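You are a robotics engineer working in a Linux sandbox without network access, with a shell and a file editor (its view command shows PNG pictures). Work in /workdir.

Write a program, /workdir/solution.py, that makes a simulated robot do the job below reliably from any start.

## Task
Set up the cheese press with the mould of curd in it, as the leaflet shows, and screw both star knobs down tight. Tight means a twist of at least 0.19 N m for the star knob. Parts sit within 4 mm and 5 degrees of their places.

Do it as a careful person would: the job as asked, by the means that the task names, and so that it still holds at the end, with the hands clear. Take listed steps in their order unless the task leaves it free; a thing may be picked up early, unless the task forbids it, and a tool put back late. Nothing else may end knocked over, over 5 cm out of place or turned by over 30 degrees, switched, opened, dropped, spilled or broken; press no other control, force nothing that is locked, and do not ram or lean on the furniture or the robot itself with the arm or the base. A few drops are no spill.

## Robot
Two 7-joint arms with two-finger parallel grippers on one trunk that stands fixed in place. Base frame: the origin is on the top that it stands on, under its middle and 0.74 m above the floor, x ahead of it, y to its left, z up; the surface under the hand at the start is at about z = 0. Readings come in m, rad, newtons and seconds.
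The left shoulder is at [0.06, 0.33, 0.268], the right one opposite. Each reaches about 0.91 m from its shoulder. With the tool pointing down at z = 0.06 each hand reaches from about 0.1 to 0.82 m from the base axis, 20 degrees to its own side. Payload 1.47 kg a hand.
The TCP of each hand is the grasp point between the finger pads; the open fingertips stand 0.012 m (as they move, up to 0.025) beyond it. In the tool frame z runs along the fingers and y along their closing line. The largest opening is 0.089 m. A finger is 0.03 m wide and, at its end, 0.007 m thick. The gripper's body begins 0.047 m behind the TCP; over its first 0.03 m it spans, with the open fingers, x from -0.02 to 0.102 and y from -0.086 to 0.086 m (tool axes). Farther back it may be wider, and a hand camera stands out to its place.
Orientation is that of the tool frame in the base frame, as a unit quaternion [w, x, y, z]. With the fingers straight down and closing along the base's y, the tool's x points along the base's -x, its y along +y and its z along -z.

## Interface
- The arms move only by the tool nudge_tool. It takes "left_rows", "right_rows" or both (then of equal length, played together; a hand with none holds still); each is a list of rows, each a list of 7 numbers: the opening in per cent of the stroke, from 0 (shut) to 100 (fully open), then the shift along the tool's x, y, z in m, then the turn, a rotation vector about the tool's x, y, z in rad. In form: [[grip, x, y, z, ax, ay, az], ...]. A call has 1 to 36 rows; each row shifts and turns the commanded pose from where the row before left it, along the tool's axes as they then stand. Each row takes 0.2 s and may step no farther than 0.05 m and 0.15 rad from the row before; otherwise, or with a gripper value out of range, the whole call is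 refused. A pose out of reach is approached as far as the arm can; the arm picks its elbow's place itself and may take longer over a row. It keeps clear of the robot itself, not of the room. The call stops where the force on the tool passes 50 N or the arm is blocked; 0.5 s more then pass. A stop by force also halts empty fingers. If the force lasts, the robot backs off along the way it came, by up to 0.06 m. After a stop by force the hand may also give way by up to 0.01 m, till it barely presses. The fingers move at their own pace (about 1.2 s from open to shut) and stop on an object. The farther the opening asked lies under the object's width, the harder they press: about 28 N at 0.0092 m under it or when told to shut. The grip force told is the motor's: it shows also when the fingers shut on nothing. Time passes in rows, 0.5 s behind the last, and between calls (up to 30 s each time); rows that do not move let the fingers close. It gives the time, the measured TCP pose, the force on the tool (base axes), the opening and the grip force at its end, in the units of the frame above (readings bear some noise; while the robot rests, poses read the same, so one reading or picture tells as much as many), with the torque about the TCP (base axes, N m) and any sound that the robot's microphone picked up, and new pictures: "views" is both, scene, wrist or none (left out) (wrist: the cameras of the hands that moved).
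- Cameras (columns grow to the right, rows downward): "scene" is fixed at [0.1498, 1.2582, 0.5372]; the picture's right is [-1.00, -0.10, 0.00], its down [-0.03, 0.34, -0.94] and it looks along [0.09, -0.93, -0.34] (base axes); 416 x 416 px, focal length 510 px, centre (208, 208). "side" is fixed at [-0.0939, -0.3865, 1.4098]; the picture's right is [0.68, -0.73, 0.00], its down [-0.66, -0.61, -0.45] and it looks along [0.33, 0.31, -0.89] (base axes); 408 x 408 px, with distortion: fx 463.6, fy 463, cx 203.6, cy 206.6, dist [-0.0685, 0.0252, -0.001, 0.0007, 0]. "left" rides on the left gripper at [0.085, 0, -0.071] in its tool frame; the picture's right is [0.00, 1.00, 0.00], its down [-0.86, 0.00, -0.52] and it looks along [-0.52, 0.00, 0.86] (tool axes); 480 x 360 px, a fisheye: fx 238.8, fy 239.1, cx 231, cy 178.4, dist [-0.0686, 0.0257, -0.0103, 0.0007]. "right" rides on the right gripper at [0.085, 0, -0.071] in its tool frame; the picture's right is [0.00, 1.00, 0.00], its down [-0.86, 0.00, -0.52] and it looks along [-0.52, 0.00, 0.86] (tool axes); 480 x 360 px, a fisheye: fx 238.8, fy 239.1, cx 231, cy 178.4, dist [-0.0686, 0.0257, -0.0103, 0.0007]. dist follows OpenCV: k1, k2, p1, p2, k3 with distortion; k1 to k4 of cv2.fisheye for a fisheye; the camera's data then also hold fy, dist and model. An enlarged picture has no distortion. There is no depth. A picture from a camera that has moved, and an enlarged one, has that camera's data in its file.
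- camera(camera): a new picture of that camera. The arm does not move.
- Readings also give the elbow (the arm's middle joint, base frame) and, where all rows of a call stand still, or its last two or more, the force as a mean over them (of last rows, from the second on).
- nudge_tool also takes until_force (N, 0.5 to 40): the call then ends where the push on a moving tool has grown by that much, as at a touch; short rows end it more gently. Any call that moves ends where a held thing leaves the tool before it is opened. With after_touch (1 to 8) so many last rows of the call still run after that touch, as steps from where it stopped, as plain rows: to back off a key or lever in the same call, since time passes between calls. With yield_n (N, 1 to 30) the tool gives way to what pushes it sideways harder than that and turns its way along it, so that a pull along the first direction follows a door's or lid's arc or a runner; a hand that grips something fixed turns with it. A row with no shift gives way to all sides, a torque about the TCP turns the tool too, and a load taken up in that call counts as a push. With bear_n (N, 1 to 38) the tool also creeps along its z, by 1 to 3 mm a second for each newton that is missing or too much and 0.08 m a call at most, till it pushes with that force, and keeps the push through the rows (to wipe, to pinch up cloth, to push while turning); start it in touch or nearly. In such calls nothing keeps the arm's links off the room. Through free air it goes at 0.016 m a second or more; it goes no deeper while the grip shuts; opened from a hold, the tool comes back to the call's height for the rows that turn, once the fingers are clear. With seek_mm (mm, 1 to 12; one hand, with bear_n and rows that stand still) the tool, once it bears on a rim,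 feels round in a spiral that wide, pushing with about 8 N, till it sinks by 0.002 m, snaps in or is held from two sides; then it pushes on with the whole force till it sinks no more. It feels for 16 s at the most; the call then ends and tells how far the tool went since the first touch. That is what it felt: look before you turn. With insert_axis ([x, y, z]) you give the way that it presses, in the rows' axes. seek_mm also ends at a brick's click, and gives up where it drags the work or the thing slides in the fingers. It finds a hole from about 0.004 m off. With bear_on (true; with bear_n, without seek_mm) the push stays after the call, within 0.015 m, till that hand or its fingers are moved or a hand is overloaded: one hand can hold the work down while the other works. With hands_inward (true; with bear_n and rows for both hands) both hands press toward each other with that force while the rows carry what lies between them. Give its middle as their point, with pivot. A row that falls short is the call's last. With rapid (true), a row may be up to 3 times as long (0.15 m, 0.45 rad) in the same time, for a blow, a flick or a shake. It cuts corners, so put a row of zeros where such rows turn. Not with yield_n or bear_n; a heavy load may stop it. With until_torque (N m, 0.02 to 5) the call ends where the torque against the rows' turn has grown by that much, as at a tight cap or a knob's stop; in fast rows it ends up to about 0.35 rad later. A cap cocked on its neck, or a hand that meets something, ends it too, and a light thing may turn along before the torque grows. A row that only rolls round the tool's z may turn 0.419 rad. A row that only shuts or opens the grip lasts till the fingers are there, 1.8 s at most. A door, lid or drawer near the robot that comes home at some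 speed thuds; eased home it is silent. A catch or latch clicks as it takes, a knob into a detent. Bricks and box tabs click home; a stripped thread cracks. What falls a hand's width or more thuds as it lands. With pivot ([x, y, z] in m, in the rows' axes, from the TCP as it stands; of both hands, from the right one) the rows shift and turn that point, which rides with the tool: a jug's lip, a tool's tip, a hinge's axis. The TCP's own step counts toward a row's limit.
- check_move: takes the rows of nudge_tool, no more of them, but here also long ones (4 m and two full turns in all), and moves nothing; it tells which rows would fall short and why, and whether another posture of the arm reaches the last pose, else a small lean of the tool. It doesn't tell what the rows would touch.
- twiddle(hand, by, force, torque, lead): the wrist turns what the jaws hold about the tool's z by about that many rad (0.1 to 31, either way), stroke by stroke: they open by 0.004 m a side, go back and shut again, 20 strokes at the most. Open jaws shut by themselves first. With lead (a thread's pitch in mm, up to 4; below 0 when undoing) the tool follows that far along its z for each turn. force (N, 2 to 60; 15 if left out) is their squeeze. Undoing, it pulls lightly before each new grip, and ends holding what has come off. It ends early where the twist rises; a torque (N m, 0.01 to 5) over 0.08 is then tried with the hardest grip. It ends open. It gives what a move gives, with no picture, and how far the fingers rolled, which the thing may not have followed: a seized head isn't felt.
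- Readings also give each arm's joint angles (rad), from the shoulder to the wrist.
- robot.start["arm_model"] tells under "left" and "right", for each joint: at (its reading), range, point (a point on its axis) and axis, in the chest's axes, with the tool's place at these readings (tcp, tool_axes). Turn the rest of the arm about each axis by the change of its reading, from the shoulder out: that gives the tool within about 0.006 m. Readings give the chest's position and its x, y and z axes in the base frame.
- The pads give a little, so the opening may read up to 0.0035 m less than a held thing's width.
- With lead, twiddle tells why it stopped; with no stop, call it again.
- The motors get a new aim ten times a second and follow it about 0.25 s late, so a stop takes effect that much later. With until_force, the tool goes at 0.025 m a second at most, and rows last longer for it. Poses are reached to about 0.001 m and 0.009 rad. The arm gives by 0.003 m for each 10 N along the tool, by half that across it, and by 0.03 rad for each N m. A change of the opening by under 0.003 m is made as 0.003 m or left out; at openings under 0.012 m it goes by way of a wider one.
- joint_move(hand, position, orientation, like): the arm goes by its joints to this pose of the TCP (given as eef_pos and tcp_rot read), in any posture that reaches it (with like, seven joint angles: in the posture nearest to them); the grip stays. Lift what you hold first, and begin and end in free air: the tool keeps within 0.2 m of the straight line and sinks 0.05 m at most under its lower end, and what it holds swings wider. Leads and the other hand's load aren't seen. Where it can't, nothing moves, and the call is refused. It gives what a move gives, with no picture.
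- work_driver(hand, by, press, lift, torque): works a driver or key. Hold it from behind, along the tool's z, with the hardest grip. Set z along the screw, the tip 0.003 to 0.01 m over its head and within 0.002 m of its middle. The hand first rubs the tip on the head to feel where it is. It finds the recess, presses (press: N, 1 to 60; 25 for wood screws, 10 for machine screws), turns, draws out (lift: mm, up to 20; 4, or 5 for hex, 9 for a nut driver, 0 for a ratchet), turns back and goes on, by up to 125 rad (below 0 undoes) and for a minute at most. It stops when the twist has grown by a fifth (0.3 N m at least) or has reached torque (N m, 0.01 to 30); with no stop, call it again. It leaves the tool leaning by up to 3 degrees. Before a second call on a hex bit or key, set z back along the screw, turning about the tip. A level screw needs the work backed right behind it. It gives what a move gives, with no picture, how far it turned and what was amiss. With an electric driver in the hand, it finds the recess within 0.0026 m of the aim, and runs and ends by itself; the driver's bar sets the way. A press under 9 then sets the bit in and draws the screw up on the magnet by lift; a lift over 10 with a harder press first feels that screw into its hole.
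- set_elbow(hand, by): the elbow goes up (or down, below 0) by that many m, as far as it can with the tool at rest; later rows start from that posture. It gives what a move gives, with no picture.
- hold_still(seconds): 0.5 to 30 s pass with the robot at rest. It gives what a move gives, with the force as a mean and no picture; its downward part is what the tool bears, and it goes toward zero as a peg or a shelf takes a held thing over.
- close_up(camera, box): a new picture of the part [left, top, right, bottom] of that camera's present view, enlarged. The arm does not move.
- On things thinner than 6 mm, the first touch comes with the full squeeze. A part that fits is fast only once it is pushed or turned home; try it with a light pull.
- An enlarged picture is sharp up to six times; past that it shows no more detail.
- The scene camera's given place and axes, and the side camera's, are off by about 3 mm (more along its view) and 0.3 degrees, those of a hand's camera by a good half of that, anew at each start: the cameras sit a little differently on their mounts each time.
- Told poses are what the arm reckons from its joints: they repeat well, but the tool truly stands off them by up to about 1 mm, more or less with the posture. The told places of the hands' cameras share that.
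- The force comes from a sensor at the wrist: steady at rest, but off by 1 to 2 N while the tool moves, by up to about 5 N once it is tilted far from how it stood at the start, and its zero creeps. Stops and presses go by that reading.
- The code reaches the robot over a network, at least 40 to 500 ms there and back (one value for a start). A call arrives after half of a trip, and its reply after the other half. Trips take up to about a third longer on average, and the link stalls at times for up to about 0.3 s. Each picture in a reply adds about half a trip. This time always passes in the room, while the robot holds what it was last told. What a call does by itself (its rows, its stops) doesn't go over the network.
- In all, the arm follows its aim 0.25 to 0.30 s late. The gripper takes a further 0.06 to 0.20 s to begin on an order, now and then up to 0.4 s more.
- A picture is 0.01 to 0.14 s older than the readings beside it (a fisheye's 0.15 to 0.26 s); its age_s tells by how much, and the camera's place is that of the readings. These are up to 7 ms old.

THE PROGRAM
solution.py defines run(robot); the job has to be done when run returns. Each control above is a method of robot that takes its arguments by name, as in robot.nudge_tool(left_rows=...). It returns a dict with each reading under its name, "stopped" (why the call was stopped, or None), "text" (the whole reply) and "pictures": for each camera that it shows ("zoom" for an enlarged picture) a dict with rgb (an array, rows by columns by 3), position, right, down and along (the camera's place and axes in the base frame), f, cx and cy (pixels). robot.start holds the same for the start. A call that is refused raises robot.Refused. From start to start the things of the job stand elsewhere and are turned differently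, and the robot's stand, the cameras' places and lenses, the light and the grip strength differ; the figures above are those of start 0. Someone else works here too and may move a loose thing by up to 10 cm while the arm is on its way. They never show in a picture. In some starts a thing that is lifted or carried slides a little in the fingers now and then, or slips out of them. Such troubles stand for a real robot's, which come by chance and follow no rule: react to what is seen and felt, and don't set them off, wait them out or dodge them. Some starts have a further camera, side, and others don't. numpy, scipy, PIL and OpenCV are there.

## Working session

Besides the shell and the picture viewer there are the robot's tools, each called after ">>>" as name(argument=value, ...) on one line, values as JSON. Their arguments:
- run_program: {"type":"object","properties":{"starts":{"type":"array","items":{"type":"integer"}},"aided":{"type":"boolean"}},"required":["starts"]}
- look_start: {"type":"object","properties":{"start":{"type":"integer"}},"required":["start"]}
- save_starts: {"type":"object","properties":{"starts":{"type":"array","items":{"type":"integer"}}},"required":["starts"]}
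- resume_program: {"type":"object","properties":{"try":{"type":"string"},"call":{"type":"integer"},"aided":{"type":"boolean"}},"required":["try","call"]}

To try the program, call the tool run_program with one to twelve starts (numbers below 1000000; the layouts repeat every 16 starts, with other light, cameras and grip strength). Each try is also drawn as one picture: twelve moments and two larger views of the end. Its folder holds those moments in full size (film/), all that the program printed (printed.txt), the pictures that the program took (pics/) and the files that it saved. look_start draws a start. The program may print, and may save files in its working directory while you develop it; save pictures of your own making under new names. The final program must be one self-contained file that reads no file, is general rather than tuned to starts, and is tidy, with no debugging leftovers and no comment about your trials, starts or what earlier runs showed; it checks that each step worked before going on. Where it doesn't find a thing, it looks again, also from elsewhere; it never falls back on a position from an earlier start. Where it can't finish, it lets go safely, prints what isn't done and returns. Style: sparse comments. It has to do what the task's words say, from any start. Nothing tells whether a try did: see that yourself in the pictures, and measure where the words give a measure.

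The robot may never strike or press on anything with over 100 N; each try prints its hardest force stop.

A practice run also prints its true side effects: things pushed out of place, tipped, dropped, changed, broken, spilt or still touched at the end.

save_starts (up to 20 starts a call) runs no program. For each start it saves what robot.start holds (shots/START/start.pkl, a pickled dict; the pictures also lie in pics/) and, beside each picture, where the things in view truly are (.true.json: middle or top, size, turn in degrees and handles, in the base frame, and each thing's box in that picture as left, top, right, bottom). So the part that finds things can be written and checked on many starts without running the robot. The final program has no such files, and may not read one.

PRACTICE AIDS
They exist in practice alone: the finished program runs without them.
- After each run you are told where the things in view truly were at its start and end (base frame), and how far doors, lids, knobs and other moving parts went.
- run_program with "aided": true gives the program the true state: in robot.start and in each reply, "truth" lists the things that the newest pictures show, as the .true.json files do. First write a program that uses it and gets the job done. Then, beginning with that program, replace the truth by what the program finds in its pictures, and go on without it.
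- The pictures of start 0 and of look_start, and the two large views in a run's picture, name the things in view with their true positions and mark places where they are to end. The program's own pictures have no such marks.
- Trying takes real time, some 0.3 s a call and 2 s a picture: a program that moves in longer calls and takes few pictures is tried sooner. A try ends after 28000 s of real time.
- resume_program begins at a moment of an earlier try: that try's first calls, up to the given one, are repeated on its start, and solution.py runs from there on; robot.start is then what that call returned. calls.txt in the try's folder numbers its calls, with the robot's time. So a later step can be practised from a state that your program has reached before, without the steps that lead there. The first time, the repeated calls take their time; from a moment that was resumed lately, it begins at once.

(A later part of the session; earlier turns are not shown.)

```bash
cd /workdir && wc -l dev/*.py solution.py && cat build.sh && cat dev/b_robot.py
```

```text
     7 dev/_res.py
   540 dev/a_vision.py
   381 dev/a_vision_v0.py
   471 dev/b_robot.py
   769 dev/c_task.py
    24 dev/col.py
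    35 dev/drop1.py
    27 dev/e1.py
    32 dev/e2.py
    16 dev/e3.py
    20 dev/e4.py
    21 dev/e5.py
    11 dev/e6.py
     9 dev/e7.py
    31 dev/g1.py
    35 dev/geo.py
    31 dev/graze.py
    30 dev/k1.py
    30 dev/k2.py
    47 dev/k3.py
    89 dev/kin.py
    22 dev/kin2.py
     3 dev/kin3.py
    11 dev/knob.py
    69 dev/lib0.py
    25 dev/m1.py
    16 dev/m2.py
     7 dev/mos.py
    17 dev/n1.py
    19 dev/n2.py
    14 dev/n3.py
    21 dev/off.py
     9 dev/shares.py
    12 dev/slides.py
    11 dev/t3.py
     9 dev/t5.py
    16 dev/t6.py
    14 dev/t7.py
     6 dev/t8.py
    19 dev/t_det.py
    12 dev/t_det2.py
    27 dev/t_match.py
    25 dev/u.py
    37 dev/w1.py
    27 dev/w2.py
    12 dev/w3.py
     5 dev/w4.py
    16 dev/wall.py
    17 dev/x1.py
    15 dev/x2.py
    17 dev/x3.py
    15 dev/x4.py
    25 dev/x5.py
    16 dev/y1.py
   118 dev/z_debug.py
  1898 solution.py
  5258 total
#!/bin/sh
cd /workdir
cat dev/a_vision.py dev/b_robot.py dev/c_task.py > clean.py
if [ "$1" = clean ]; then cp clean.py solution.py; else cat clean.py dev/z_debug.py $1 > solution.py; fi
python -m py_compile solution.py && wc -l clean.py


# ---------------------------------------------------------------- the room

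@dataclass(eq=False)
class Part:
    kind: Kind
    pose: np.ndarray
    placed: bool = False

    @property
    def upright(self):
        return self.pose[2, 2] > 0.9999

    @property
    def heights(self):
        return carry(self.pose, self.kind.rims[:, :3])[:, 2]

    def distance(self, points):
        """Level distance of points from a bound on the part's footprint."""
        flat = standing(carry(self.pose, self.kind.middle), 0, part_yaw(self.pose))
        return self.kind.distance(flat, points) - self.kind.height / 2 * np.sin(tilt(self.pose))


def distance_to(mask, cell):
    """Signed distance to the cells of a mask."""
    inside, outside = (cv2.distanceTransform(m.astype(np.uint8), cv2.DIST_L2, 5) for m in (mask, ~mask))
    return np.clip((outside - inside) * cell, -1, 1)


def off_the_feet(xy, margin):
    return np.all([np.linalg.norm(xy - foot, axis=-1) > size + margin for foot, size in FEET], 0)


class Room:
    """What stands in a hand's way. A wall is assumed wherever the table ends."""

    LOW, CELL, LEAFLET_TOP = (-0.6, -1.1), 0.005, 0.27

    def __init__(self):
        self.points = grid(self.LOW, (1.2, 1.1), self.CELL)
        self.bare = np.zeros(self.points.shape[:2], bool)
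        self.parts = []
        self.to_wall = self.to_leaflet = None

    def near(self, xy, radius):
        return np.linalg.norm(self.points[..., :2] - xy, axis=2) < radius

    def note(self, view):
        table = view.shows(self.points) & (view.painted(self.points, "table") > 0.5)
        self.bare |= cv2.morphologyEx(table.astype(np.uint8), cv2.MORPH_OPEN, np.ones((3, 3))) > 0
        for part in self.parts:
            self.bare |= part.distance(self.points) < 0.03
        _, labels, sizes, _ = cv2.connectedComponentsWithStats(self.bare.astype(np.uint8))
        top = np.argwhere(labels == 1 + sizes[1:, cv2.CC_STAT_AREA].argmax())[:, ::-1]
        hull = cv2.fillConvexPoly(np.zeros(self.bare.shape, np.uint8), cv2.convexHull(top.astype(np.int32)), 1) > 0
        home = self.near(SHOULDERS["left"], 0.3) | self.near(SHOULDERS["right"], 0.3) | self.near((0, 0), 0.3)
        covered = cv2.morphologyEx((hull & ~self.bare & ~home).astype(np.uint8), cv2.MORPH_OPEN, np.ones((15, 15)))
        self.to_wall, self.to_leaflet = distance_to(~hull & ~home, self.CELL), distance_to(covered > 0, self.CELL)

    def read(self, field, points):
        return remap(field, (points[..., :2] - self.LOW) / self.CELL)[..., 0]

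    def walls(self, points):
        """Level distances of points from the wall and the leaflet, each with its height."""
        return [(self.read(self.to_wall, points), 9), (self.read(self.to_leaflet, points), self.LEAFLET_TOP)]

    def crowding(self, balls, ignore=()):
        """A cost for how near balls (x, y, z, radius) come to things; 50 or more if they meet one."""
        balls = balls.reshape(-1, 4)
        gaps = [corner_distance(level, balls[:, 2] - top) for level, top in self.walls(balls)]
        gaps += [part.kind.depth(carry(np.linalg.inv(part.pose), balls[:, :3])) for part in self.parts if part not in ignore]
        gaps = (np.array(gaps) - balls[:, 3]).min(1)
        meets = (np.delete(gaps, 1) < 0).sum() + (balls[:, 2] < balls[:, 3] - 0.001).any()
        return 5 * (np.clip(1 - gaps / 0.025, 0, 3) ** 2).sum() + 50 * meets

    def headroom(self, balls, margin):
        """How far the balls of each pose have to be raised to pass over everything; the first pose is clear of walls."""
        reach, heights = balls[..., 3] + margin, np.zeros(balls.shape[:-1])
        (wall, ceiling), leaflet = self.walls(balls)
        walls = [(wall + np.clip((reach - wall)[0].max() + 0.002, 0, 0.04), ceiling), leaflet]
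        for level, top in walls + [(part.distance(balls), part.heights.max()) for part in self.parts]:
            bulge = np.sqrt(np.maximum(reach ** 2 - np.maximum(level, 0) ** 2, 0))
            heights = np.maximum(heights, (level < reach) * (top + bulge))
        return (np.maximum(heights, reach) - balls[..., 2]).max(-1)

    def vacant(self, xy, radius):
        """Whether a disc of the table is clear of the robot's feet and of all known parts."""
        return off_the_feet(xy, radius) and all(part.distance(xy) > radius for part in self.parts)

    def tops(self, below):
        """Height map of the parts that stand lower than below."""
        tops = np.zeros(self.bare.shape)
        for part in self.parts:
            if part.kind is not POST and part.upright and part.pose[2, 3] < below:
                level, hollow = part.distance(self.points) + part.kind.radius, part.kind.hollow or (-9, 0)
                for radius, _, top in part.kind.stack:
                    top = part.pose[2, 3] + np.where(level < hollow[0], hollow[1], top)
                    tops = np.maximum(tops, (level < radius - 0.001) * top)
        return tops.astype(np.float32)

    def dropped(self, kind, frames, below):
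        """The poses let down till the part lies on the table or on something."""
        points, frames = carry(frames, kind.rims[::3, :3]), frames.copy()
        frames[:, 2, 3] += (self.read(self.tops(below), points) - points[..., 2]).max(1)
        return frames


# ---------------------------------------------------------------- the hands

def fingertip(opening):
    """How far the fingertips stand beyond the TCP."""
    return np.sqrt(0.055 ** 2 - (opening / 2 - 0.009) ** 2) - 0.03


def gripper_balls(opening):
    tip, y = fingertip(opening), opening / 2
    half = [(x, y + 0.004, tip - 0.005, 0.005) for x in (-0.01, 0, 0.01)]
    half += [(x, y + 0.007, tip - 0.022, 0.009) for x in (-0.007, 0.007)]
    half += [(0, y + 0.014, tip - 0.045, 0.016), (0, y + 0.027, -0.06, 0.018),
             (0, 0.02, -0.082, 0.035), (-0.03, 0.018, -0.105, 0.026)]
    middle = [(0.09, 0, -0.08, 0.02), (0.055, 0, -0.11, 0.018)] + [(0, 0, z, 0.045) for z in (-0.14, -0.19, -WRIST)]
    return np.vstack([half, np.array(half) * (1, -1, 1, 1), middle])


def part_balls(kind):
    radius = kind.radius or kind.half[1]
    size = min(radius, 0.012)
    return np.array([(x + (radius - size) * np.cos(a), (radius - size) * np.sin(a), size, size)
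                     for x in np.unique(np.linspace(-1, 1, 9) * (kind.half[0] - kind.half[1]))
                     for a in np.linspace(0, 2 * np.pi, 16 if radius > 0.03 else 6, endpoint=False)])


class Hand:
    """One arm. aim is the commanded pose, which the rows of a call start from."""

    def __init__(self, robot, name, room):
        self.robot, self.name, self.room = robot, name, room
        self.shoulder = SHOULDERS[name]
        self.readings = dict(robot.start)
        self.aim, self.opening = self.tcp, STROKE
        self.mount, self.base = np.eye(4), None   # once calibrated, with the press base as this arm finds it
        self.lens = robot.start["pictures"][name]
        self.camera = np.linalg.inv(self.tcp) @ camera_pose(self.lens)
        self.overview = self.view(self.lens)
        self.load = self.held = None   # the kind of part in the fingers, and its pose in the tool frame
        self.mishaps = []              # tool poses at which a step went wrong

    def call(self, control, **arguments):
        self.readings.update(getattr(self.robot, control)(**arguments))
        return self.readings

    def read(self, key):
        return self.readings[f"{self.name}_{key}"]

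    @property
    def tcp(self):
        return pose(self.read("eef_pos"), Rotation.from_quat(np.roll(self.read("tcp_rot"), -1)).as_matrix())

    @property
    def foot(self):
        """Height of the held part's foot."""
        return (self.tcp @ self.held)[2, 3]

    @property
    def side_push(self):
        """Level force on the held part, and the torque about its middle as a force at a post's distance."""
        force, arm = self.read("wrist_force"), (self.tcp - self.tcp @ self.held)[:3, 3]
        return np.r_[force[:2], (self.read("torque") + np.cross(arm, force))[2] / POST_X]

    def hang(self, frame):
        """How far the held part reaches under the TCP at this pose."""
        return frame[2, 3] - carry(frame @ self.held, self.load.rims[:, :3])[:, 2].min()

    def bringing(self, place):
        """The tool pose that puts the held part at place."""
        return place @ np.linalg.inv(self.held)

    def radius(self, frame):
        return np.linalg.norm(frame[:2, 3] - self.shoulder)

    def azimuth(self, frame):
        return bearing(frame[:2, 3] - self.shoulder)

    def roll(self, frame):
        """Angle of the camera from the direction away from the shoulder."""
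        return wrap(tool_yaw(frame) - self.azimuth(frame))

    def station(self, radius, azimuth, z, roll=0.0):
        return hanging((*self.shoulder + radius * heading(azimuth), z), azimuth + roll)

    def spare(self, frame):
        """How far a pose lies within the arm's reach; below 0 if out of it."""
        wrist = frame @ pose((0, 0, -WRIST))
        x, y, z = carry(np.linalg.inv(wrist), (*self.shoulder, 0.268))
        stretch = np.hypot(np.hypot(x, y) - 0.076, z)
        other = min(np.linalg.norm(f[:2, 3] - self.shoulder * (1, -1)) for f in (frame, wrist))
        fold = min(self.radius(wrist) - 0.185, stretch - 0.135)
        return min(0.635 - stretch, 1.5 * fold, other - 0.22, ROLL_LIMIT - abs(self.roll(frame)))

    def foot_room(self, frame):
        """Level gap between the load and the robot's feet."""
        load = Part(self.load, frame @ self.held)
        return min(load.distance(xy) - size for xy, size in FEET)

    def strain(self, frame, *others):
        """A cost for poses at the edge of the arm's reach, and for working where something went wrong before."""
        spare = min(map(self.spare, (frame, *others)))
        likeness = [np.exp(-(apart(frame, p) / 0.04) ** 2 - 5 * ((frame - p)[:3, :3] ** 2).sum()) for p in self.mishaps]
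        return 100 * (spare < 0) + 60 * max(0, 0.06 - spare) + 4 * sum(likeness)

    def balls(self, poses, opening=None):
        """Gripper, load and forearm at these poses, as balls; with an opening, those of the empty hand."""
        shape = gripper_balls(opening or self.opening)
        if self.load and not opening:
            load = part_balls(self.load)
            shape = np.r_[shape, np.c_[carry(self.held, load[:, :3]), load[:, 3]]]
        balls = []
        for frame in poses:
            wrist, back = carry(frame, (0, 0, -WRIST)), np.r_[-heading(self.azimuth(frame)), 0]
            forearm = [(*wrist + 0.076 * back, 0.05), (*wrist + 0.15 * back + 0.03 * UP, 0.045)]
            balls.append(np.r_[np.c_[carry(frame, shape[:, :3]), shape[:, 3]], forearm])
        return np.array(balls)

    # -- moving

    def rows(self, poses):
        steps = [np.linalg.inv(a) @ b for a, b in zip([self.aim, *poses], poses)]
        return {f"{self.name}_rows": [[100 * self.opening / STROKE, *s[:3, 3].tolist(), *rotvec(s[:3, :3]).tolist()]
                                      for s in steps]}

    def reaches(self, poses):
        picks = np.unique(np.r_[np.linspace(0, len(poses) - 1, 30).round(), np.arange(len(poses))[-4:]]).astype(int)
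        try:
            return "every row" in self.robot.check_move(**self.rows([poses[i] for i in picks]))["text"]
        except self.robot.Refused:
            return False

    def play(self, poses, **options):
        """Run through poses; returns why the hand stopped short, or None."""
        for first in range(0, len(poses), 36):
            part = poses[first:first + 36]
            stopped = self.call("nudge_tool", views="none", **self.rows(part), **options)["stopped"]
            tcp = self.tcp
            if stopped:
                path = [p for a, b in zip([self.aim, *part], part) for p in line(a, b, 0.0005, 0.01)]
                self.aim = min(path, key=lambda p: gap(p, tcp))
            else:
                self.aim = part[-1]
            if gap(self.aim, tcp) > 0.006:
                if not stopped and np.linalg.norm(self.read("wrist_force")) > 12:
                    self.call("nudge_tool", views="none", **self.rows(line(self.aim, backed(tcp, 0.001), 0.02, 0.1)))
                    stopped = "something is in its way"
                self.aim = self.tcp
                stopped = stopped or SHORT
            if stopped:
                return stopped
        return None

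    def follow(self, poses, **options):
        low = any(carry(p, (0, 0, -WRIST))[2] < 0.2 for p in poses)
        count = 8 if low else 999
        for part in (poses[first:first + count] for first in range(0, len(poses), count)):
            if low:
                self.lift_elbow()
            stopped = self.play(part, **options)
            if stopped == SHORT and gap(part[-1], self.aim) < 0.025:
                stopped = self.play(line(self.aim, part[-1], 0.005, 0.05), **options)
            if stopped:
                harmless = stopped == SHORT or self.load and not self.holds()
                raise (Trouble if harmless else Misfit)(f"the {self.name} hand stopped: {stopped}")
            self.aim = pose(0.3 * (self.tcp - self.aim)[:3, 3]) @ self.aim

    def go(self, goal, step=0.02):
        self.follow(line(self.aim, goal, step, 0.1) + [goal])

    def arc(self, start, end):
        """Poses that swing round the shoulder, so that the wrist stays within its range."""
        ends = np.array([(self.radius(f), self.azimuth(f), f[2, 3], self.roll(f)) for f in (start, end)])
        leans = np.array([rotvec(self.station(*e)[:3, :3].T @ f[:3, :3]) for e, f in zip(ends, (start, end))])
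        r, a, z, roll = ends[1] - ends[0]
        count = 1 + int(max(np.hypot(r, a * ends[:, 0].max()) / (0.024 if self.load else 0.034),
                            (abs(a + roll) + np.linalg.norm(leans[1] - leans[0])) / 0.14))
        return [self.station(*(1 - t, t) @ ends) @ pose(axes=turn((1 - t, t) @ leans))
                for t in np.arange(1, count + 1) / count]

    def overpass(self, path, floor, margin):
        """The level path raised to floor and over all that is under it; None if a wall is in the way."""
        own = np.array([p[2, 3] for p in path])
        if self.load:
            floor = floor + np.array([self.hang(p) for p in path])
        clear = maximum_filter1d(own + self.room.headroom(self.balls(path), margin), 3)   # also between the poses
        need = np.maximum(clear, np.maximum(floor, min(own[0], own[-1])))
        need[[0, -1]] = np.maximum(need, own)[[0, -1]]
        rows = np.arange(len(path))
        z = (need - (0.06 if self.load else 0.02) * np.abs(rows - rows[:, None])).max(1)
        z = np.minimum(np.maximum.accumulate(z), np.maximum.accumulate(z[::-1])[::-1])
        over = [at_height(p, height) for p, height in zip(path, z)]
        if z.max() > 0.45 or min(map(self.spare, over[1:])) < min(0, self.spare(path[0]), self.spare(path[-1])) - 0.01:
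            return None
        stops = [path[0], *over, path[-1]]
        return [p for a, b in zip(stops, stops[1:]) for p in line(a, b, 0.025 if self.load else 0.04, 0.145)]

    def route(self, goal):
        """A clear way to goal that keeps a load as low as it can; None if there is none."""
        start = self.aim
        roll = np.copysign(np.pi / 2, self.roll(start) + self.roll(goal))
        paths = [(self.arc(start, goal), 0)]
        for between in ([self.station(TUCKED, self.azimuth(f), 0.3, roll) for f in (start, goal)],
                        [self.station(0.34, self.azimuth(f), 0.3, self.roll(f)) for f in (start, goal)]):
            stops = [start, *between, goal]
            paths.append(([p for a, b in zip(stops, stops[1:]) for p in self.arc(a, b)], 0.3))
        if self.load and apart(start, goal) > 0.1:
            for via in [pose((*0.14 * heading(tool_yaw(goal) + a), 0)) @ goal for a in np.arange(8) * np.pi / 4]:
                paths.append((self.arc(start, via) + line(via, goal, 0.02, 0.1), 0))
        if self.load:
            paths = [(path, floor) for path, floor in paths
                     if min(map(self.foot_room, path)) > min(0, self.foot_room(start) - 0.002)]
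        for margin in (0.016, 0.004):
            for least in (0.045, 0.12, 0.24) if self.load else (0.16, 0.28):
                ways = [self.overpass([start, *path], max(floor, least), margin) for path, floor in paths]
                for way in sorted(filter(None, ways), key=lambda way: sum(p[2, 3] for p in way))[:2]:
                    if self.reaches(way):
                        return way
        return None

    def travel(self, *goals, guarded=0.0):
        """Go to the first goal that can be reached; within guarded of it the hand goes slowly and stops at a touch."""
        self.lift_elbow()
        poses = next(filter(None, map(self.route, goals)), None)
        if poses is None:
            raise Trouble(f"the {self.name} hand finds no clear way")
        last = next((i for i, p in enumerate(poses) if apart(p, poses[-1]) < guarded), len(poses))
        self.follow(poses[:last])
        self.follow(poses[last:], until_force=8)

    def lift_elbow(self):
        aside = (self.read("elbow")[:2] - self.shoulder) @ heading(self.azimuth(self.aim) + np.pi / 2)
        if abs(aside) > 0.13:
            self.call("set_elbow", hand=self.name, by=0.2)

    def unwind(self, goal):
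        """Go by the joints to a pose in free air, in the plain elbow-up posture; returns whether it got there."""
        side = SIDE[self.name]
        like = [-side * self.azimuth(goal), -0.5, 0, 1.9, 0, 1.4, side * self.roll(goal)]
        try:
            self.call("joint_move", hand=self.name, position=goal[:3, 3].tolist(), like=[float(q) for q in like],
                      orientation=np.roll(Rotation.from_matrix(goal[:3, :3]).as_quat(), 1).tolist())
        except self.robot.Refused:
            return False
        self.aim = self.tcp
        return not self.readings["stopped"]

    def rise(self):
        self.play(line(self.aim, at_height(self.aim, max(0.38, self.aim[2, 3])), 0.04, 0.1))

    def straighten(self):
        """Bring the empty arm into its plain posture. The hand may swing wide, so this is done far from the walls."""
        def cost(goal):
            return apart(goal, self.aim) - 5 * min(0.3, self.room.read(self.room.to_wall, goal[None, :3, 3])[0])

        goals = [self.station(radius, azimuth, 0.42) for radius in (0.32, 0.4) for azimuth in np.linspace(-1.2, 1.2, 9)]
        self.opening = 0.03
        for goal in sorted((goal for goal in goals if self.spare(goal) > 0.04), key=cost)[:4]:
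            poses = self.route(goal)
            if poses is None or self.play(poses):
                self.rise()
            if self.unwind(goal):
                return
        raise Trouble(f"the {self.name} arm cannot be straightened")

    @property
    def contorted(self):
        angles = self.read("joint angles")
        return max(abs(angles[2]), abs(angles[4])) > 1.2

    def park(self):
        """Put the empty hand aside."""
        self.opening = 0.03
        goal = self.station(TUCKED, SIDE[self.name] * 1.3, 0.34, np.copysign(np.pi / 2, self.roll(self.aim)))
        for attempt in range(3):
            if apart(self.aim, goal) < 0.04:
                return
            if attempt or self.contorted:
                self.straighten()
            self.play(self.route(goal) or [])
        raise Trouble(f"the {self.name} hand cannot be put aside")

    def settle(self, goal):
        """Come to goal from a small turn away: the arm leaves very small steps out."""
        for sign in (1, -1, 1, -1, 1):
            away = goal @ pose((0, 0, -0.004), turn(sign * np.array((0.012, 0.012, 0.025))))
            self.follow(line(self.aim, away, 0.02, 0.1) + [goal, goal], until_force=6)
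            shift, twist = (self.tcp - goal)[:3, 3], rotvec(self.tcp[:3, :3] @ goal[:3, :3].T)
            self.aim = pose(self.aim[:3, 3] + 0.3 * shift, turn(0.4 * twist) @ self.aim[:3, :3])
            if np.linalg.norm(shift[:2]) < 0.0006 and np.linalg.norm(twist) < 0.005:
                return

    def twist(self, by, step, **options):
        """Turn clockwise, as seen from above, about the load's axis or the tool's; returns why it stopped, or None."""
        count = int(abs(by) / step) + 1
        axis = self.held @ hanging((0, 0, 0), 0) if self.load else np.eye(4)
        turns = [axis @ pose(axes=turn(UP * by * n / count)) @ np.linalg.inv(axis) for n in range(1, count + 1)]
        stopped = self.play([self.aim @ t for t in turns], **options)
        if "bear_n" in options:
            self.aim = at_height(self.aim, self.tcp[2, 3] - 0.0003 * options["bear_n"])
        return stopped

    def feel(self, goal, step, force=4.0):
        """Move toward goal until something is touched; returns whether it was."""
        for _ in range(3):
            stopped = self.play(line(self.aim, goal, step, 0.05), until_force=force)
            if stopped != SHORT:
                break
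        if self.load:
            self.check_load()
        return bool(stopped)

    # -- gripping

    def fingers(self, opening):
        self.opening = float(np.clip(opening, 0, STROKE))
        self.play([self.aim] * 3)

    def holds(self, kind=None):
        width, wanted = self.read("grip_width"), (kind or self.load).width
        return max(0.0008, wanted - 0.005) < width < 1.1 * wanted + 0.005 and self.read("grasp_force") > 5

    def check_load(self):
        if not self.holds():
            raise Trouble(f"the {self.load.name} is not properly in the fingers")

    def let_go(self):
        self.fingers(self.load.width + 0.008)
        self.load = None

    def put_down(self):
        """Leave the load on whatever is under it."""
        self.play(line(self.aim, raised(self.aim, -0.01 - self.foot), 0.002, 0.1), until_force=3)
        self.let_go()
        self.go(backed(self.aim, 0.06), 0.008)

    # -- looking

    def view(self, picture):
        """The camera is placed by the TCP's reading, so that sights and moves share one frame."""
        told = camera_pose(picture)
        told[:3, 3] += (self.tcp - told @ np.linalg.inv(self.camera))[:3, 3]
        return View(picture, told, self.mount)

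    def picture(self):
        self.overview = self.view(self.call("camera", camera=self.name)["pictures"][self.name])
        return self.overview

    def close_up(self, kind, guess, margin, whole=False):
        wide = View(self.lens, self.tcp @ self.camera, self.mount)
        edges = carry(guess, (kind.rims if whole else kind.edges)[:, :3])
        corners = wide.pixels(edges[:, None] + margin * np.r_[np.eye(3), -np.eye(3)]).reshape(-1, 2)
        size = np.array(wide.rgb.shape[1::-1])
        side = int(np.clip(np.ptp(corners, axis=0).max() + 10, 80, size[1]))
        corner = np.clip((corners.min(0) + corners.max(0) - side) / 2, 0, size - side).astype(int).tolist()
        reply = self.call("close_up", camera=self.name, box=[*corner, corner[0] + side, corner[1] + side])
        view = self.view(reply["pictures"]["zoom"])
        view.table_colour = self.overview.table_colour
        return view

    def sight(self, kind, guess, span, spin=0.1):
        """Measure an upright part near guess; returns its pose, the fit's share and the view."""
        view = self.close_up(kind, guess, span)
        spin = min(spin, kind.period / 2)
        return (*match(view, kind, guess, (span, span, 0, 0, 0, spin)), view)
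```

```bash
cd /workdir && sed -n 1,420p dev/c_task.py
```

```text
# ---------------------------------------------------------------- the job

@dataclass(eq=False)
class Seat:
    """A part's place: its foot at height z, on the part of the seat named by on."""
    kind: Kind
    on: "Seat"
    z: float
    post: int = None       # the post that it goes over, if on just one
    part: Part = None
    done: bool = False

    @property
    def mouth(self):
        """Height at which the part's foot first meets the press."""
        return POST_TOP if self.post is not None or self.kind is BAR else self.on.z + self.on.kind.height

    def place(self, base):
        return base @ pose((0 if self.post is None else (2 * self.post - 1) * POST_X, 0, self.z))


def grip(kind, yaw, lean=0.0, side=1):
    """Tool pose in a part's frame; the lowest corner of a leaning pad stays above its foot."""
    slope = abs(np.sin(lean))
    corner = max(kind.floor, kind.tips - PAD * slope)
    edge = min(PAD, (kind.tips + 0.002 - corner) / (slope + 1e-9))
    crossing = hanging(UP * (corner + edge * slope), yaw) @ pose((kind.offset[0], side * kind.offset[1], 0))
    return crossing @ pose(axes=turn((0, lean, 0))) @ pose((np.sign(lean) * (PAD - edge), 0, -fingertip(kind.width)))


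def grips(part):
    """All ways to take a part, each with a cost for the work that it leaves."""
    kind = part.kind
    yaws = np.arange(0, 2 * np.pi - 0.01, kind.period or (np.pi / 3 if kind is DISH else np.pi / 12))
    leans = np.radians((0, -10, -20, -30, -38) + (() if part.upright else (10, 20, 30, 38)))
    ways = [(10 * (lean != 0) + 8 * abs(lean), grip(kind, yaw, lean, side))
            for yaw in yaws for lean in leans for side in ((1, -1) if kind.offset[1] else (1,))]
    if not part.upright and kind in (PUSHER, SPRING, WASHER, KNOB):
        room = carry(part.pose, UP * kind.waist)[2] - part.heights.min() - 0.0025
        for lean in np.radians(np.arange(-170, 190, 15)):
            for yaw in np.arange(12) * np.pi / 6 if kind is not KNOB else yaws:
                way = hanging(UP * kind.waist, yaw, lean)
                x, y, z = (part.pose @ way)[2, :3]
                depth = min(0.01, (room - PAD * abs(x) - (kind.width / 2 + 0.016) * abs(y)) / max(-z, 0.1))
                if depth > -0.002:
                    ends = [lean, lean + np.pi][:1 + kind.reversible]
                    ways.append((18 + 8 * min(map(leftover, ends)) - 300 * depth, backed(way, fingertip(kind.width) - depth)))
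    return ways


def straight(way):
    return way[2, 2] < -0.9999


def upright_lean(lean):
    """The lean nearest to the given one at which the gripper stays off the table."""
    return np.clip(wrap(lean - LEANS.mean()) + LEANS.mean(), *LEANS)


def leftover(lean):
    """The tilt that is left when a part held at this lean is stood as upright as can be."""
    return abs(wrap(lean - upright_lean(lean)))


def lean_of(held):
    return np.arctan2(held[0, 2], -held[2, 2])


def wide(kind):
    """Opening with which a part is approached."""
    return kind.width + (0.012 if kind is DISH else 0.018)


def hover(grasp):
    """The pose on the way to a grasp at which the fingers are still clear of all loose parts."""
    return backed(grasp, np.clip(0.12 - grasp[2, 3], 0.05, 0.1))


def nudged(frame, step):
    """An upright pose shifted by step's x and y, and turned by its third part at a post's distance."""
    return standing(frame[:2, 3] + step[:2], frame[2, 3], part_yaw(frame) + step[2] / POST_X)


def next_spot(place, misses, turning=False):
    """The likeliest pose near place for a part that has failed to go in at the missed poses."""
    steps = CHANCE.normal(0, 0.0015, (4000, 3)) * (1, 1, turning)
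    odds = -(np.linalg.norm(steps, axis=1) / 0.002) ** 2
    for miss in misses:
        missed = (*(miss - place)[:2, 3], turning * POST_X * wrap(part_yaw(miss) - part_yaw(place)))
        odds += np.log(1.1 - np.exp(-(np.linalg.norm(steps - missed, axis=1) / 0.001) ** 2))
    return nudged(place, steps[odds.argmax()])


class Job:
    def __init__(self, robot):
        self.robot, self.room = robot, Room()
        self.hands = [Hand(robot, name, self.room) for name in SIDE]
        self.base, self.posts = None, []
        self.last_seen = np.zeros(3)
        dish = Seat(DISH, Seat(BASE, None, 0.0), 0.03)
        mould = Seat(MOULD, dish, 0.034)
        follower = Seat(FOLLOWER, mould, 0.084)
        pusher = Seat(PUSHER, follower, 0.098)
        bar = Seat(BAR, pusher, 0.15)
        springs = [Seat(SPRING, bar, 0.168, post) for post in (0, 1)]
        washers = [Seat(WASHER, spring, 0.204, spring.post) for spring in springs]
        knobs = [Seat(KNOB, washer, 0.213, washer.post) for washer in washers]
        self.seats = [dish, mould, follower, pusher, bar, *springs, *washers, *knobs]

    def use(self, hand):
        for other in self.hands:
            if other is not hand:
                other.park()
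        if hand.contorted:
            hand.straighten()
        return hand

    # -- finding things

    def missing(self):
        return [kind for kind, count in STOCK.items() if sum(p.kind is kind for p in self.room.parts) < count]

    def scan(self, hand, least=0.5):
        """Look for missing parts that stand on the table, from where the hand is."""
        view, guesses = hand.picture(), []
        for score, kind, guess in [c for kind in self.missing() for c in candidates(view, kind)]:
            if score > least and np.linalg.norm(guess[:2, 3] - view.eye[:2]) < 0.4 and self.room.vacant(guess[:2, 3], 0):
                guess, share = match(view, kind, guess, (0.02, 0.02, 0, 0, 0, min(0.1, kind.period)))
                guesses.append((score * share, kind, guess))
        for merit, kind, guess in sorted(guesses, key=lambda g: -g[0]):
            if merit > 0.6 * least and kind in self.missing() and self.room.vacant(guess[:2, 3], 0.008):
                found, share, close = hand.sight(kind, guess, 0.012, np.pi / 6 if kind is KNOB else 0.05)
                if share > 0.65 and close.shows(carry(found, UP * kind.height)):
                    if kind is DISH:
                        found = standing(found[:2, 3], 0, lug_bearing(close, found))
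                    self.room.parts.append(Part(kind, found))
                    if kind is BASE:
                        self.base, self.room.parts[-1].placed = self.room.parts[-1], True
                        self.posts = [Part(POST, found @ pose((x, 0, 0)), True) for x in (-POST_X, POST_X)]
                        self.room.parts += self.posts
        self.room.note(view)

    def tour(self, stations, first):
        """Bring each hand in turn to each of the stations that it can reach, and yield it there."""
        for hand in sorted(self.hands, key=lambda hand: hand is not first):
            for radius, azimuth in stations:
                self.use(hand).opening = STROKE
                poses = hand.route(hand.station(radius, SIDE[hand.name] * azimuth, 0.34))
                if poses:
                    hand.follow(poses)
                    yield hand

    def look_round(self):
        """Draw the hands in, high up, and note where the table ends."""
        for hand in self.hands:
            self.room.note(hand.overview)
            hand.rise()
        for hand in self.hands:
            hand.unwind(hand.station(TUCKED, hand.azimuth(hand.aim), 0.38))
            self.room.note(hand.picture())

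    def survey(self):
        for hand in self.tour(STATIONS, self.hands[1]):
            self.scan(hand)
        for hand in self.tour(MORE_STATIONS, self.hands[0]) if self.missing() else ():
            self.scan(hand, 0.35)
            if not self.missing():
                break
        if self.base is None:
            raise Trouble("the press base is nowhere to be seen")
        for seat in self.seats:
            if seat.kind in self.missing():
                self.hunt(seat)

    def look_at(self, point, hands, unlike=None):
        """Bring one of the hands to where it sees point, from another side than the eye unlike; returns it."""
        looks = []
        for hand in hands:
            for yaw in np.arange(12) * np.pi / 6:
                for back in (-0.05, 0.02, 0.09):
                    goal = hanging((*point[:2], 0.3), yaw) @ pose((back, 0, 0))
                    eye = (goal @ hand.camera)[:3, 3]
                    if hand.spare(goal) > 0.02 and View(hand.lens, goal @ hand.camera, hand.mount).shows(point):
                        sight = np.linspace(point, eye, 60)[4:]
                        hidden = sum((p.kind.depth(carry(np.linalg.inv(p.pose), sight)) < 0.004).any() for p in self.room.parts)
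                        baseline = 0 if unlike is None else min(0.2, np.linalg.norm(eye - unlike))
                        looks.append((self.room.crowding(hand.balls([goal], STROKE)) + 3 * hidden - 30 * baseline
                                      + 4 * apart(goal, hand.aim) + 0.3 * abs(hand.roll(goal)), hand, goal))
        for _, hand, goal in sorted(looks, key=lambda look: look[0])[:5]:
            self.use(hand).opening = STROKE
            poses = hand.route(goal)
            if poses:
                hand.follow(poses)
                return hand
        return None

    def strew(self, kind, places):
        """Poses in which a part may have come to rest at these places."""
        return np.concatenate([self.room.dropped(kind, tumbled(kind, some), below)
                               for some, below in ((places, 0.14), (places[::5], 9))])

    def leads(self, view, seat):
        """The likeliest poses of the seat's part in a wide picture, away from known parts of its kind."""
        kind = seat.kind
        middles = view.eye + CHANCE.uniform(-0.35, 0.35, (150000, 3))
        middles[:, 2] = self.room.read(self.room.tops(0.14), middles) + min(kind.waist, 0.025)
        odds = (1.001 - view.painted(middles, "table")) * (0.03 + view.painted(middles, kind.paint))
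        odds *= view.shows(middles) * (self.room.read(self.room.to_wall, middles) > -0.02) * off_the_feet(middles[:, :2], 0)
        odds *= np.exp(-np.linalg.norm((middles - self.last_seen)[:, :2], axis=1) / 0.2)
        known = [part for part in self.room.parts if part.kind is kind]
        for part in known:
            odds *= part.distance(middles) > 0.004
        rises = np.arange(0, seat.mouth - seat.z + 0.001, 0.002)
        seeds = np.concatenate([self.strew(kind, CHANCE.choice(middles, 16000, p=odds / odds.sum())),
                                [raised(seat.place(self.base.pose), rise) for rise in rises]])
        known, leads = [part.pose for part in known], []
        for frame in breed([view], kind, seeds, kind.blur, kind.blur / 3)[0]:
            rays = carry(np.array([frame, *known, *leads]), kind.middle[None])[:, 0] - view.eye
            rays /= np.linalg.norm(rays, axis=1, keepdims=True)
            if (np.linalg.norm(rays[1:] - rays[0], axis=1) > 2.5 * min(kind.extent, 0.03)).all():
                leads.append(frame)
        return leads[:3]

    def probe(self, hand, seat):
        """Look for the seat's part in any pose, from where the hand is and then from another side."""
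        kind, coarse, leads = seat.kind, seat.kind.blur, []
        self.room.note(hand.picture())
        for frame in self.leads(hand.overview, seat):
            middle, close = carry(frame, kind.middle), hand.close_up(kind, frame, 0.015, True)
            seeds = np.concatenate([self.strew(kind, middle + CHANCE.normal(0, coarse, (4000, 3))), [frame]])
            frames, merits = breed([close], kind, seeds, coarse, coarse / 5, 12)
            leads.append((merits[0], middle, close, frames))
        for merit, _, close, frames in sorted(leads, key=lambda lead: -lead[0])[:2]:
            middle = carry(frames[0], kind.middle)
            if merit > 0.35 and self.look_at(middle, [hand], close.eye):
                views = [close, hand.close_up(kind, frames[0], 0.025, True)]
                ray = (middle - close.eye) * np.linspace(-0.1, 0.1, 21)[:, None]
                seeds = [pose(shift) @ frame for frame in frames for shift in ray]
                seeds = np.concatenate([self.strew(kind, middle + CHANCE.normal(0, coarse, (4000, 3))), seeds])
                frames, merits = breed(views, kind, seeds, coarse, 0.0005, 12)
                shares = [agreement(view, kind, frames[:1], 0, 1)[1][0] for view in views]
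                if min(shares) > 0.35 and merits[0] > max(0.33, 0.6 * merit):
                    return self.come_to_rest(views, kind, frames[0])
        return None

    def come_to_rest(self, views, kind, found):
        """Correct a fitted pose by how the part has to lie, unless it may lean on something."""
        if kind.reversible and found[2, 2] < 0:
            found = upended(kind, found)
        rest = min((self.room.dropped(kind, rested(kind, found)[None], below)[0] for below in (0.02, 0.14, 9)),
                   key=lambda rest: abs(carry(rest - found, kind.middle)[2]))
        frames, merits = breed(views, kind, rest[None], 0.003, 0.0005, level=True)
        free = np.mean([agreement(view, kind, found[None], 0.00025)[0] for view in views])
        alone = self.room.vacant(carry(found, kind.middle)[:2], np.hypot(kind.extent, kind.height / 2) + 0.005)
        found = frames[0] if alone or merits[0] > 0.75 * free else found
        if found[2, 2] > 0.9999:
            return standing(found[:2, 3], found[2, 3], part_yaw(found))
        return found if kind.period else found @ standing((0, 0), 0, bearing(-found[2]))

    def hunt(self, seat):
        """Find a part that has been dropped or moved, however it lies."""
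        def hands():
            yield self.look_at(self.last_seen, self.hands)
            yield self.look_at(carry(self.base.pose, UP * 0.1), self.hands)
            yield from self.tour(STATIONS + MORE_STATIONS, self.hands[int(self.last_seen[1] < 0)])

        kind = seat.kind
        found = next((f for f in (self.probe(hand, seat) for hand in hands() if hand) if f is not None), None)
        if found is None:
            raise Trouble(f"the {kind.name} is nowhere to be seen")
        part, place = Part(kind, found), seat.place(self.base.pose)
        pushed = [p for p in self.room.parts if p.kind is kind and not p.placed and apart(p.pose, found) < 1.5 * kind.radius]
        self.room.parts = [p for p in self.room.parts if p not in pushed] + [part]
        self.room.note(self.hands[0].overview)
        if kind is not KNOB and part.upright and apart(found, place) < 0.004 and abs(found[2, 3] - seat.z) < 0.004:
            part.pose, part.placed, seat.part, seat.done = at_height(found, seat.z), True, part, True

    def shift_press(self, shift):
        for part in self.room.parts:
            if part.placed:
                part.pose = shift @ part.pose

    def relocate(self):
        """Look whether the press still stands where it did; if not, shift all that is on it along."""
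        known = self.base.pose
        for hand in self.hands:
            hand.rise()
        for hand in chain([self.look_at(known[:3, 3], self.hands)], self.tour(STATIONS, self.hands[0])):
            for _, _, guess in candidates(hand.picture(), BASE)[:1] if hand else ():
                guess, _ = match(hand.overview, BASE, guess, (0.02, 0.02, 0, 0, 0, 0.1))
                found, share, _ = hand.sight(BASE, guess, 0.012, 0.05)
                if share > 0.5:
                    swing = wrap(part_yaw(found) - part_yaw(known), np.pi)
                    if apart(found, known) + POST_X * abs(swing) > 0.004:
                        self.shift_press(standing(found[:2, 3], 0, part_yaw(known) + swing) @ np.linalg.inv(known))
                        for each in self.hands:
                            each.base = None
                    return

    def calibrate(self, hand):
        """Find how the camera sits on the hand and where the press stands, from several views of a post's end."""
        capped = [self.posts[seat.post] for seat in self.seats if seat.kind is KNOB and seat.part]
        post = min(self.posts, key=lambda p: hand.radius(p.pose) + (p in capped))
        self.use(hand).opening = 0.03
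        rays, eyes, guess = [], [], post.pose
        for roll, back, height in CALIBRATION_VIEWS:
            goal = hanging(carry(post.pose, UP * (POST_TOP + height)), hand.azimuth(post.pose) + roll) @ pose((-back, 0, 0))
            poses = hand.route(goal) if hand.spare(goal) > 0 else None
            if poses:
                hand.follow(poses + [goal])
                found, share, view = hand.sight(POST, guess, 0.01)
                if share > 0.45:
                    guess = found
                    rays.append(view.local(carry(found, UP * POST_TOP)))
                    eyes.append(view.told)
        if len(rays) < 4:
            raise Misfit("the post is not seen from enough sides")

        def misses(x):
            mount, top = pose(x[:3], turn(x[3:6])), (*x[6:], POST_TOP)
            seen = np.array([carry(np.linalg.inv(eye @ mount), top) for eye in eyes])
            off = seen[:, :2] - np.array(rays)[:, :2] * (seen[:, 2] / np.array(rays)[:, 2])[:, None]
            return np.r_[off.ravel() / 0.00015, x[:3] / 0.003, x[3:6] / 0.006]

        x = least_squares(misses, np.r_[np.zeros(6), guess[:2, 3]], loss="soft_l1", x_scale=0.001).x
        self.shift_press(pose((*x[6:] - post.pose[:2, 3], 0)))
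        hand.mount, hand.base = pose(x[:3], turn(x[3:6])), self.base.pose

    # -- taking

    def grasps(self, hand, part):
        """Ways for a hand to take a part, as (cost, grip), the best first."""
        ways = []
        for work, way in grips(part):
            grasp = part.pose @ way
            strain = hand.strain(grasp, hover(grasp)) if grasp[2, 2] < -0.3 else np.inf
            if strain < 100:
                balls = hand.balls([backed(grasp, d) for d in (0, 0.02, 0.04, 0.07, 0.12)], wide(part.kind) + 0.004)
                crowding = self.room.crowding(balls, [part])
                if crowding < 50:
                    ways.append((work + crowding + strain + 0.1 * abs(hand.roll(grasp)), way))
        return sorted(ways, key=lambda way: way[0])

    def reach_for(self, hand, part, ways):
        """Bring a hand over a part in the first of these ways that it can; returns that way, or None."""
        self.use(hand).opening = wide(part.kind)
        hand.lift_elbow()
        for _, way in ways[:8]:
            grasp = part.pose @ way
            poses = hand.route(hover(grasp))
            if poses and hand.reaches(poses + [grasp, backed(grasp, LIFT), raised(backed(grasp, LIFT), 0.04)]):
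                hand.follow(poses)
                return way
        return None

    def take(self, hand, part, way):
        kind = part.kind
        self.last_seen = part.pose[:3, 3]
        self.room.parts.remove(part)
        if part.upright:
            found, share, view = hand.sight(kind, part.pose, 0.012, np.pi / 6 if kind is KNOB else 0.06)
            if share < (0.8 if kind is BAR else 0.45):
                raise Trouble(f"the {kind.name} has moved")
            part.pose = found
            if kind is DISH:
                part.pose = found @ standing((0, 0), 0, wrap(lug_bearing(view, found) - part_yaw(found), np.pi / 3))
        grasp = part.pose @ way
        hand.settle(backed(grasp, 0.008 + (kind.height - kind.tips if part.upright else min(kind.extent, 0.03))))
        if hand.feel(grasp, 0.004):
            raise Trouble(f"the fingers meet something at the {kind.name}")

        hand.fingers(0 if kind.width < 0.012 else kind.width - 0.012)
        hand.load, hand.held = kind, np.linalg.inv(hand.tcp) @ part.pose
        hand.held[1, 3] = np.linalg.inv(way)[1, 3]
        if kind.reversible:
            hand.held = min((hand.held, upended(kind, hand.held)), key=lambda held: leftover(lean_of(held)))
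        hand.check_load()
        hand.go(backed(hand.aim, LIFT), 0.003)
        hand.check_load()

    def pushes(self, part):
        """Ways to push a part over the table with the fingers' sides, as (cost, hand, first pose, shift)."""
        middle, rims = carry(part.pose, part.kind.middle), carry(part.pose, part.kind.rims[:, :3])
        angles = part_yaw(part.pose) + np.arange(4) * np.pi / 2
        if part.kind is not BAR:
            angles = part_yaw(self.base.pose) + np.arange(16) * np.pi / 8
        for angle, length in product(angles, (0.06, 0.11, 0.17)):
            along = np.r_[heading(angle), 0]
            swept = np.insert(rims + np.linspace(0.01, length, 9)[:, None, None] * along, 3, -0.002, axis=2)
            work = self.room.crowding(swept)
            if work >= 50 or not off_the_feet(swept[..., :2], 0).all():
                continue
            behind = middle - along * (((middle - rims) @ along).max() + PAD + 0.008)
            for hand, yaw, lean in product(self.hands, (angle, angle + np.pi), (0, 0.25, -0.25, 0.5, -0.5)):
                tips = hanging((*behind[:2], rims[:, 2].min() + 0.003 + 0.008 * abs(lean)), yaw)
                start = backed(tips @ pose(axes=turn((lean, 0, 0))), fingertip(NARROW))
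                poses = [hover(start), start, *line(start, pose(length * along) @ start, 0.01, 1)]
                cost = hand.strain(*poses[:2], poses[-1])
                if cost < 50 and (crowding := self.room.crowding(hand.balls(poses, NARROW))) < 50:
                    yield work + cost + crowding + 50 * length + 10 * abs(lean), hand, start, pose(length * along)

    def shove(self, part):
        """Push a part that the fingers cannot get round to where they can."""
        self.room.parts.remove(part)
        self.last_seen = part.pose[:3, 3]
        pushes = (push for push in sorted(self.pushes(part), key=lambda push: push[0])
                  if any(self.grasps(taker, Part(part.kind, push[3] @ part.pose)) for taker in self.hands))
        for _, hand, start, shift in islice(pushes, 16):
            self.use(hand).opening = NARROW
            poses = hand.route(hover(start))
            if poses and hand.reaches(poses + [start, shift @ start]):
                hand.follow(poses)
                if hand.feel(start, 0.004):
                    raise Trouble(f"the fingers meet something beside the {part.kind.name}")
                hand.feel(shift @ start, 0.004, 8.0)
                hand.go(hover(hand.aim), 0.008)
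                self.last_seen = (shift @ part.pose)[:3, 3]
                return
```

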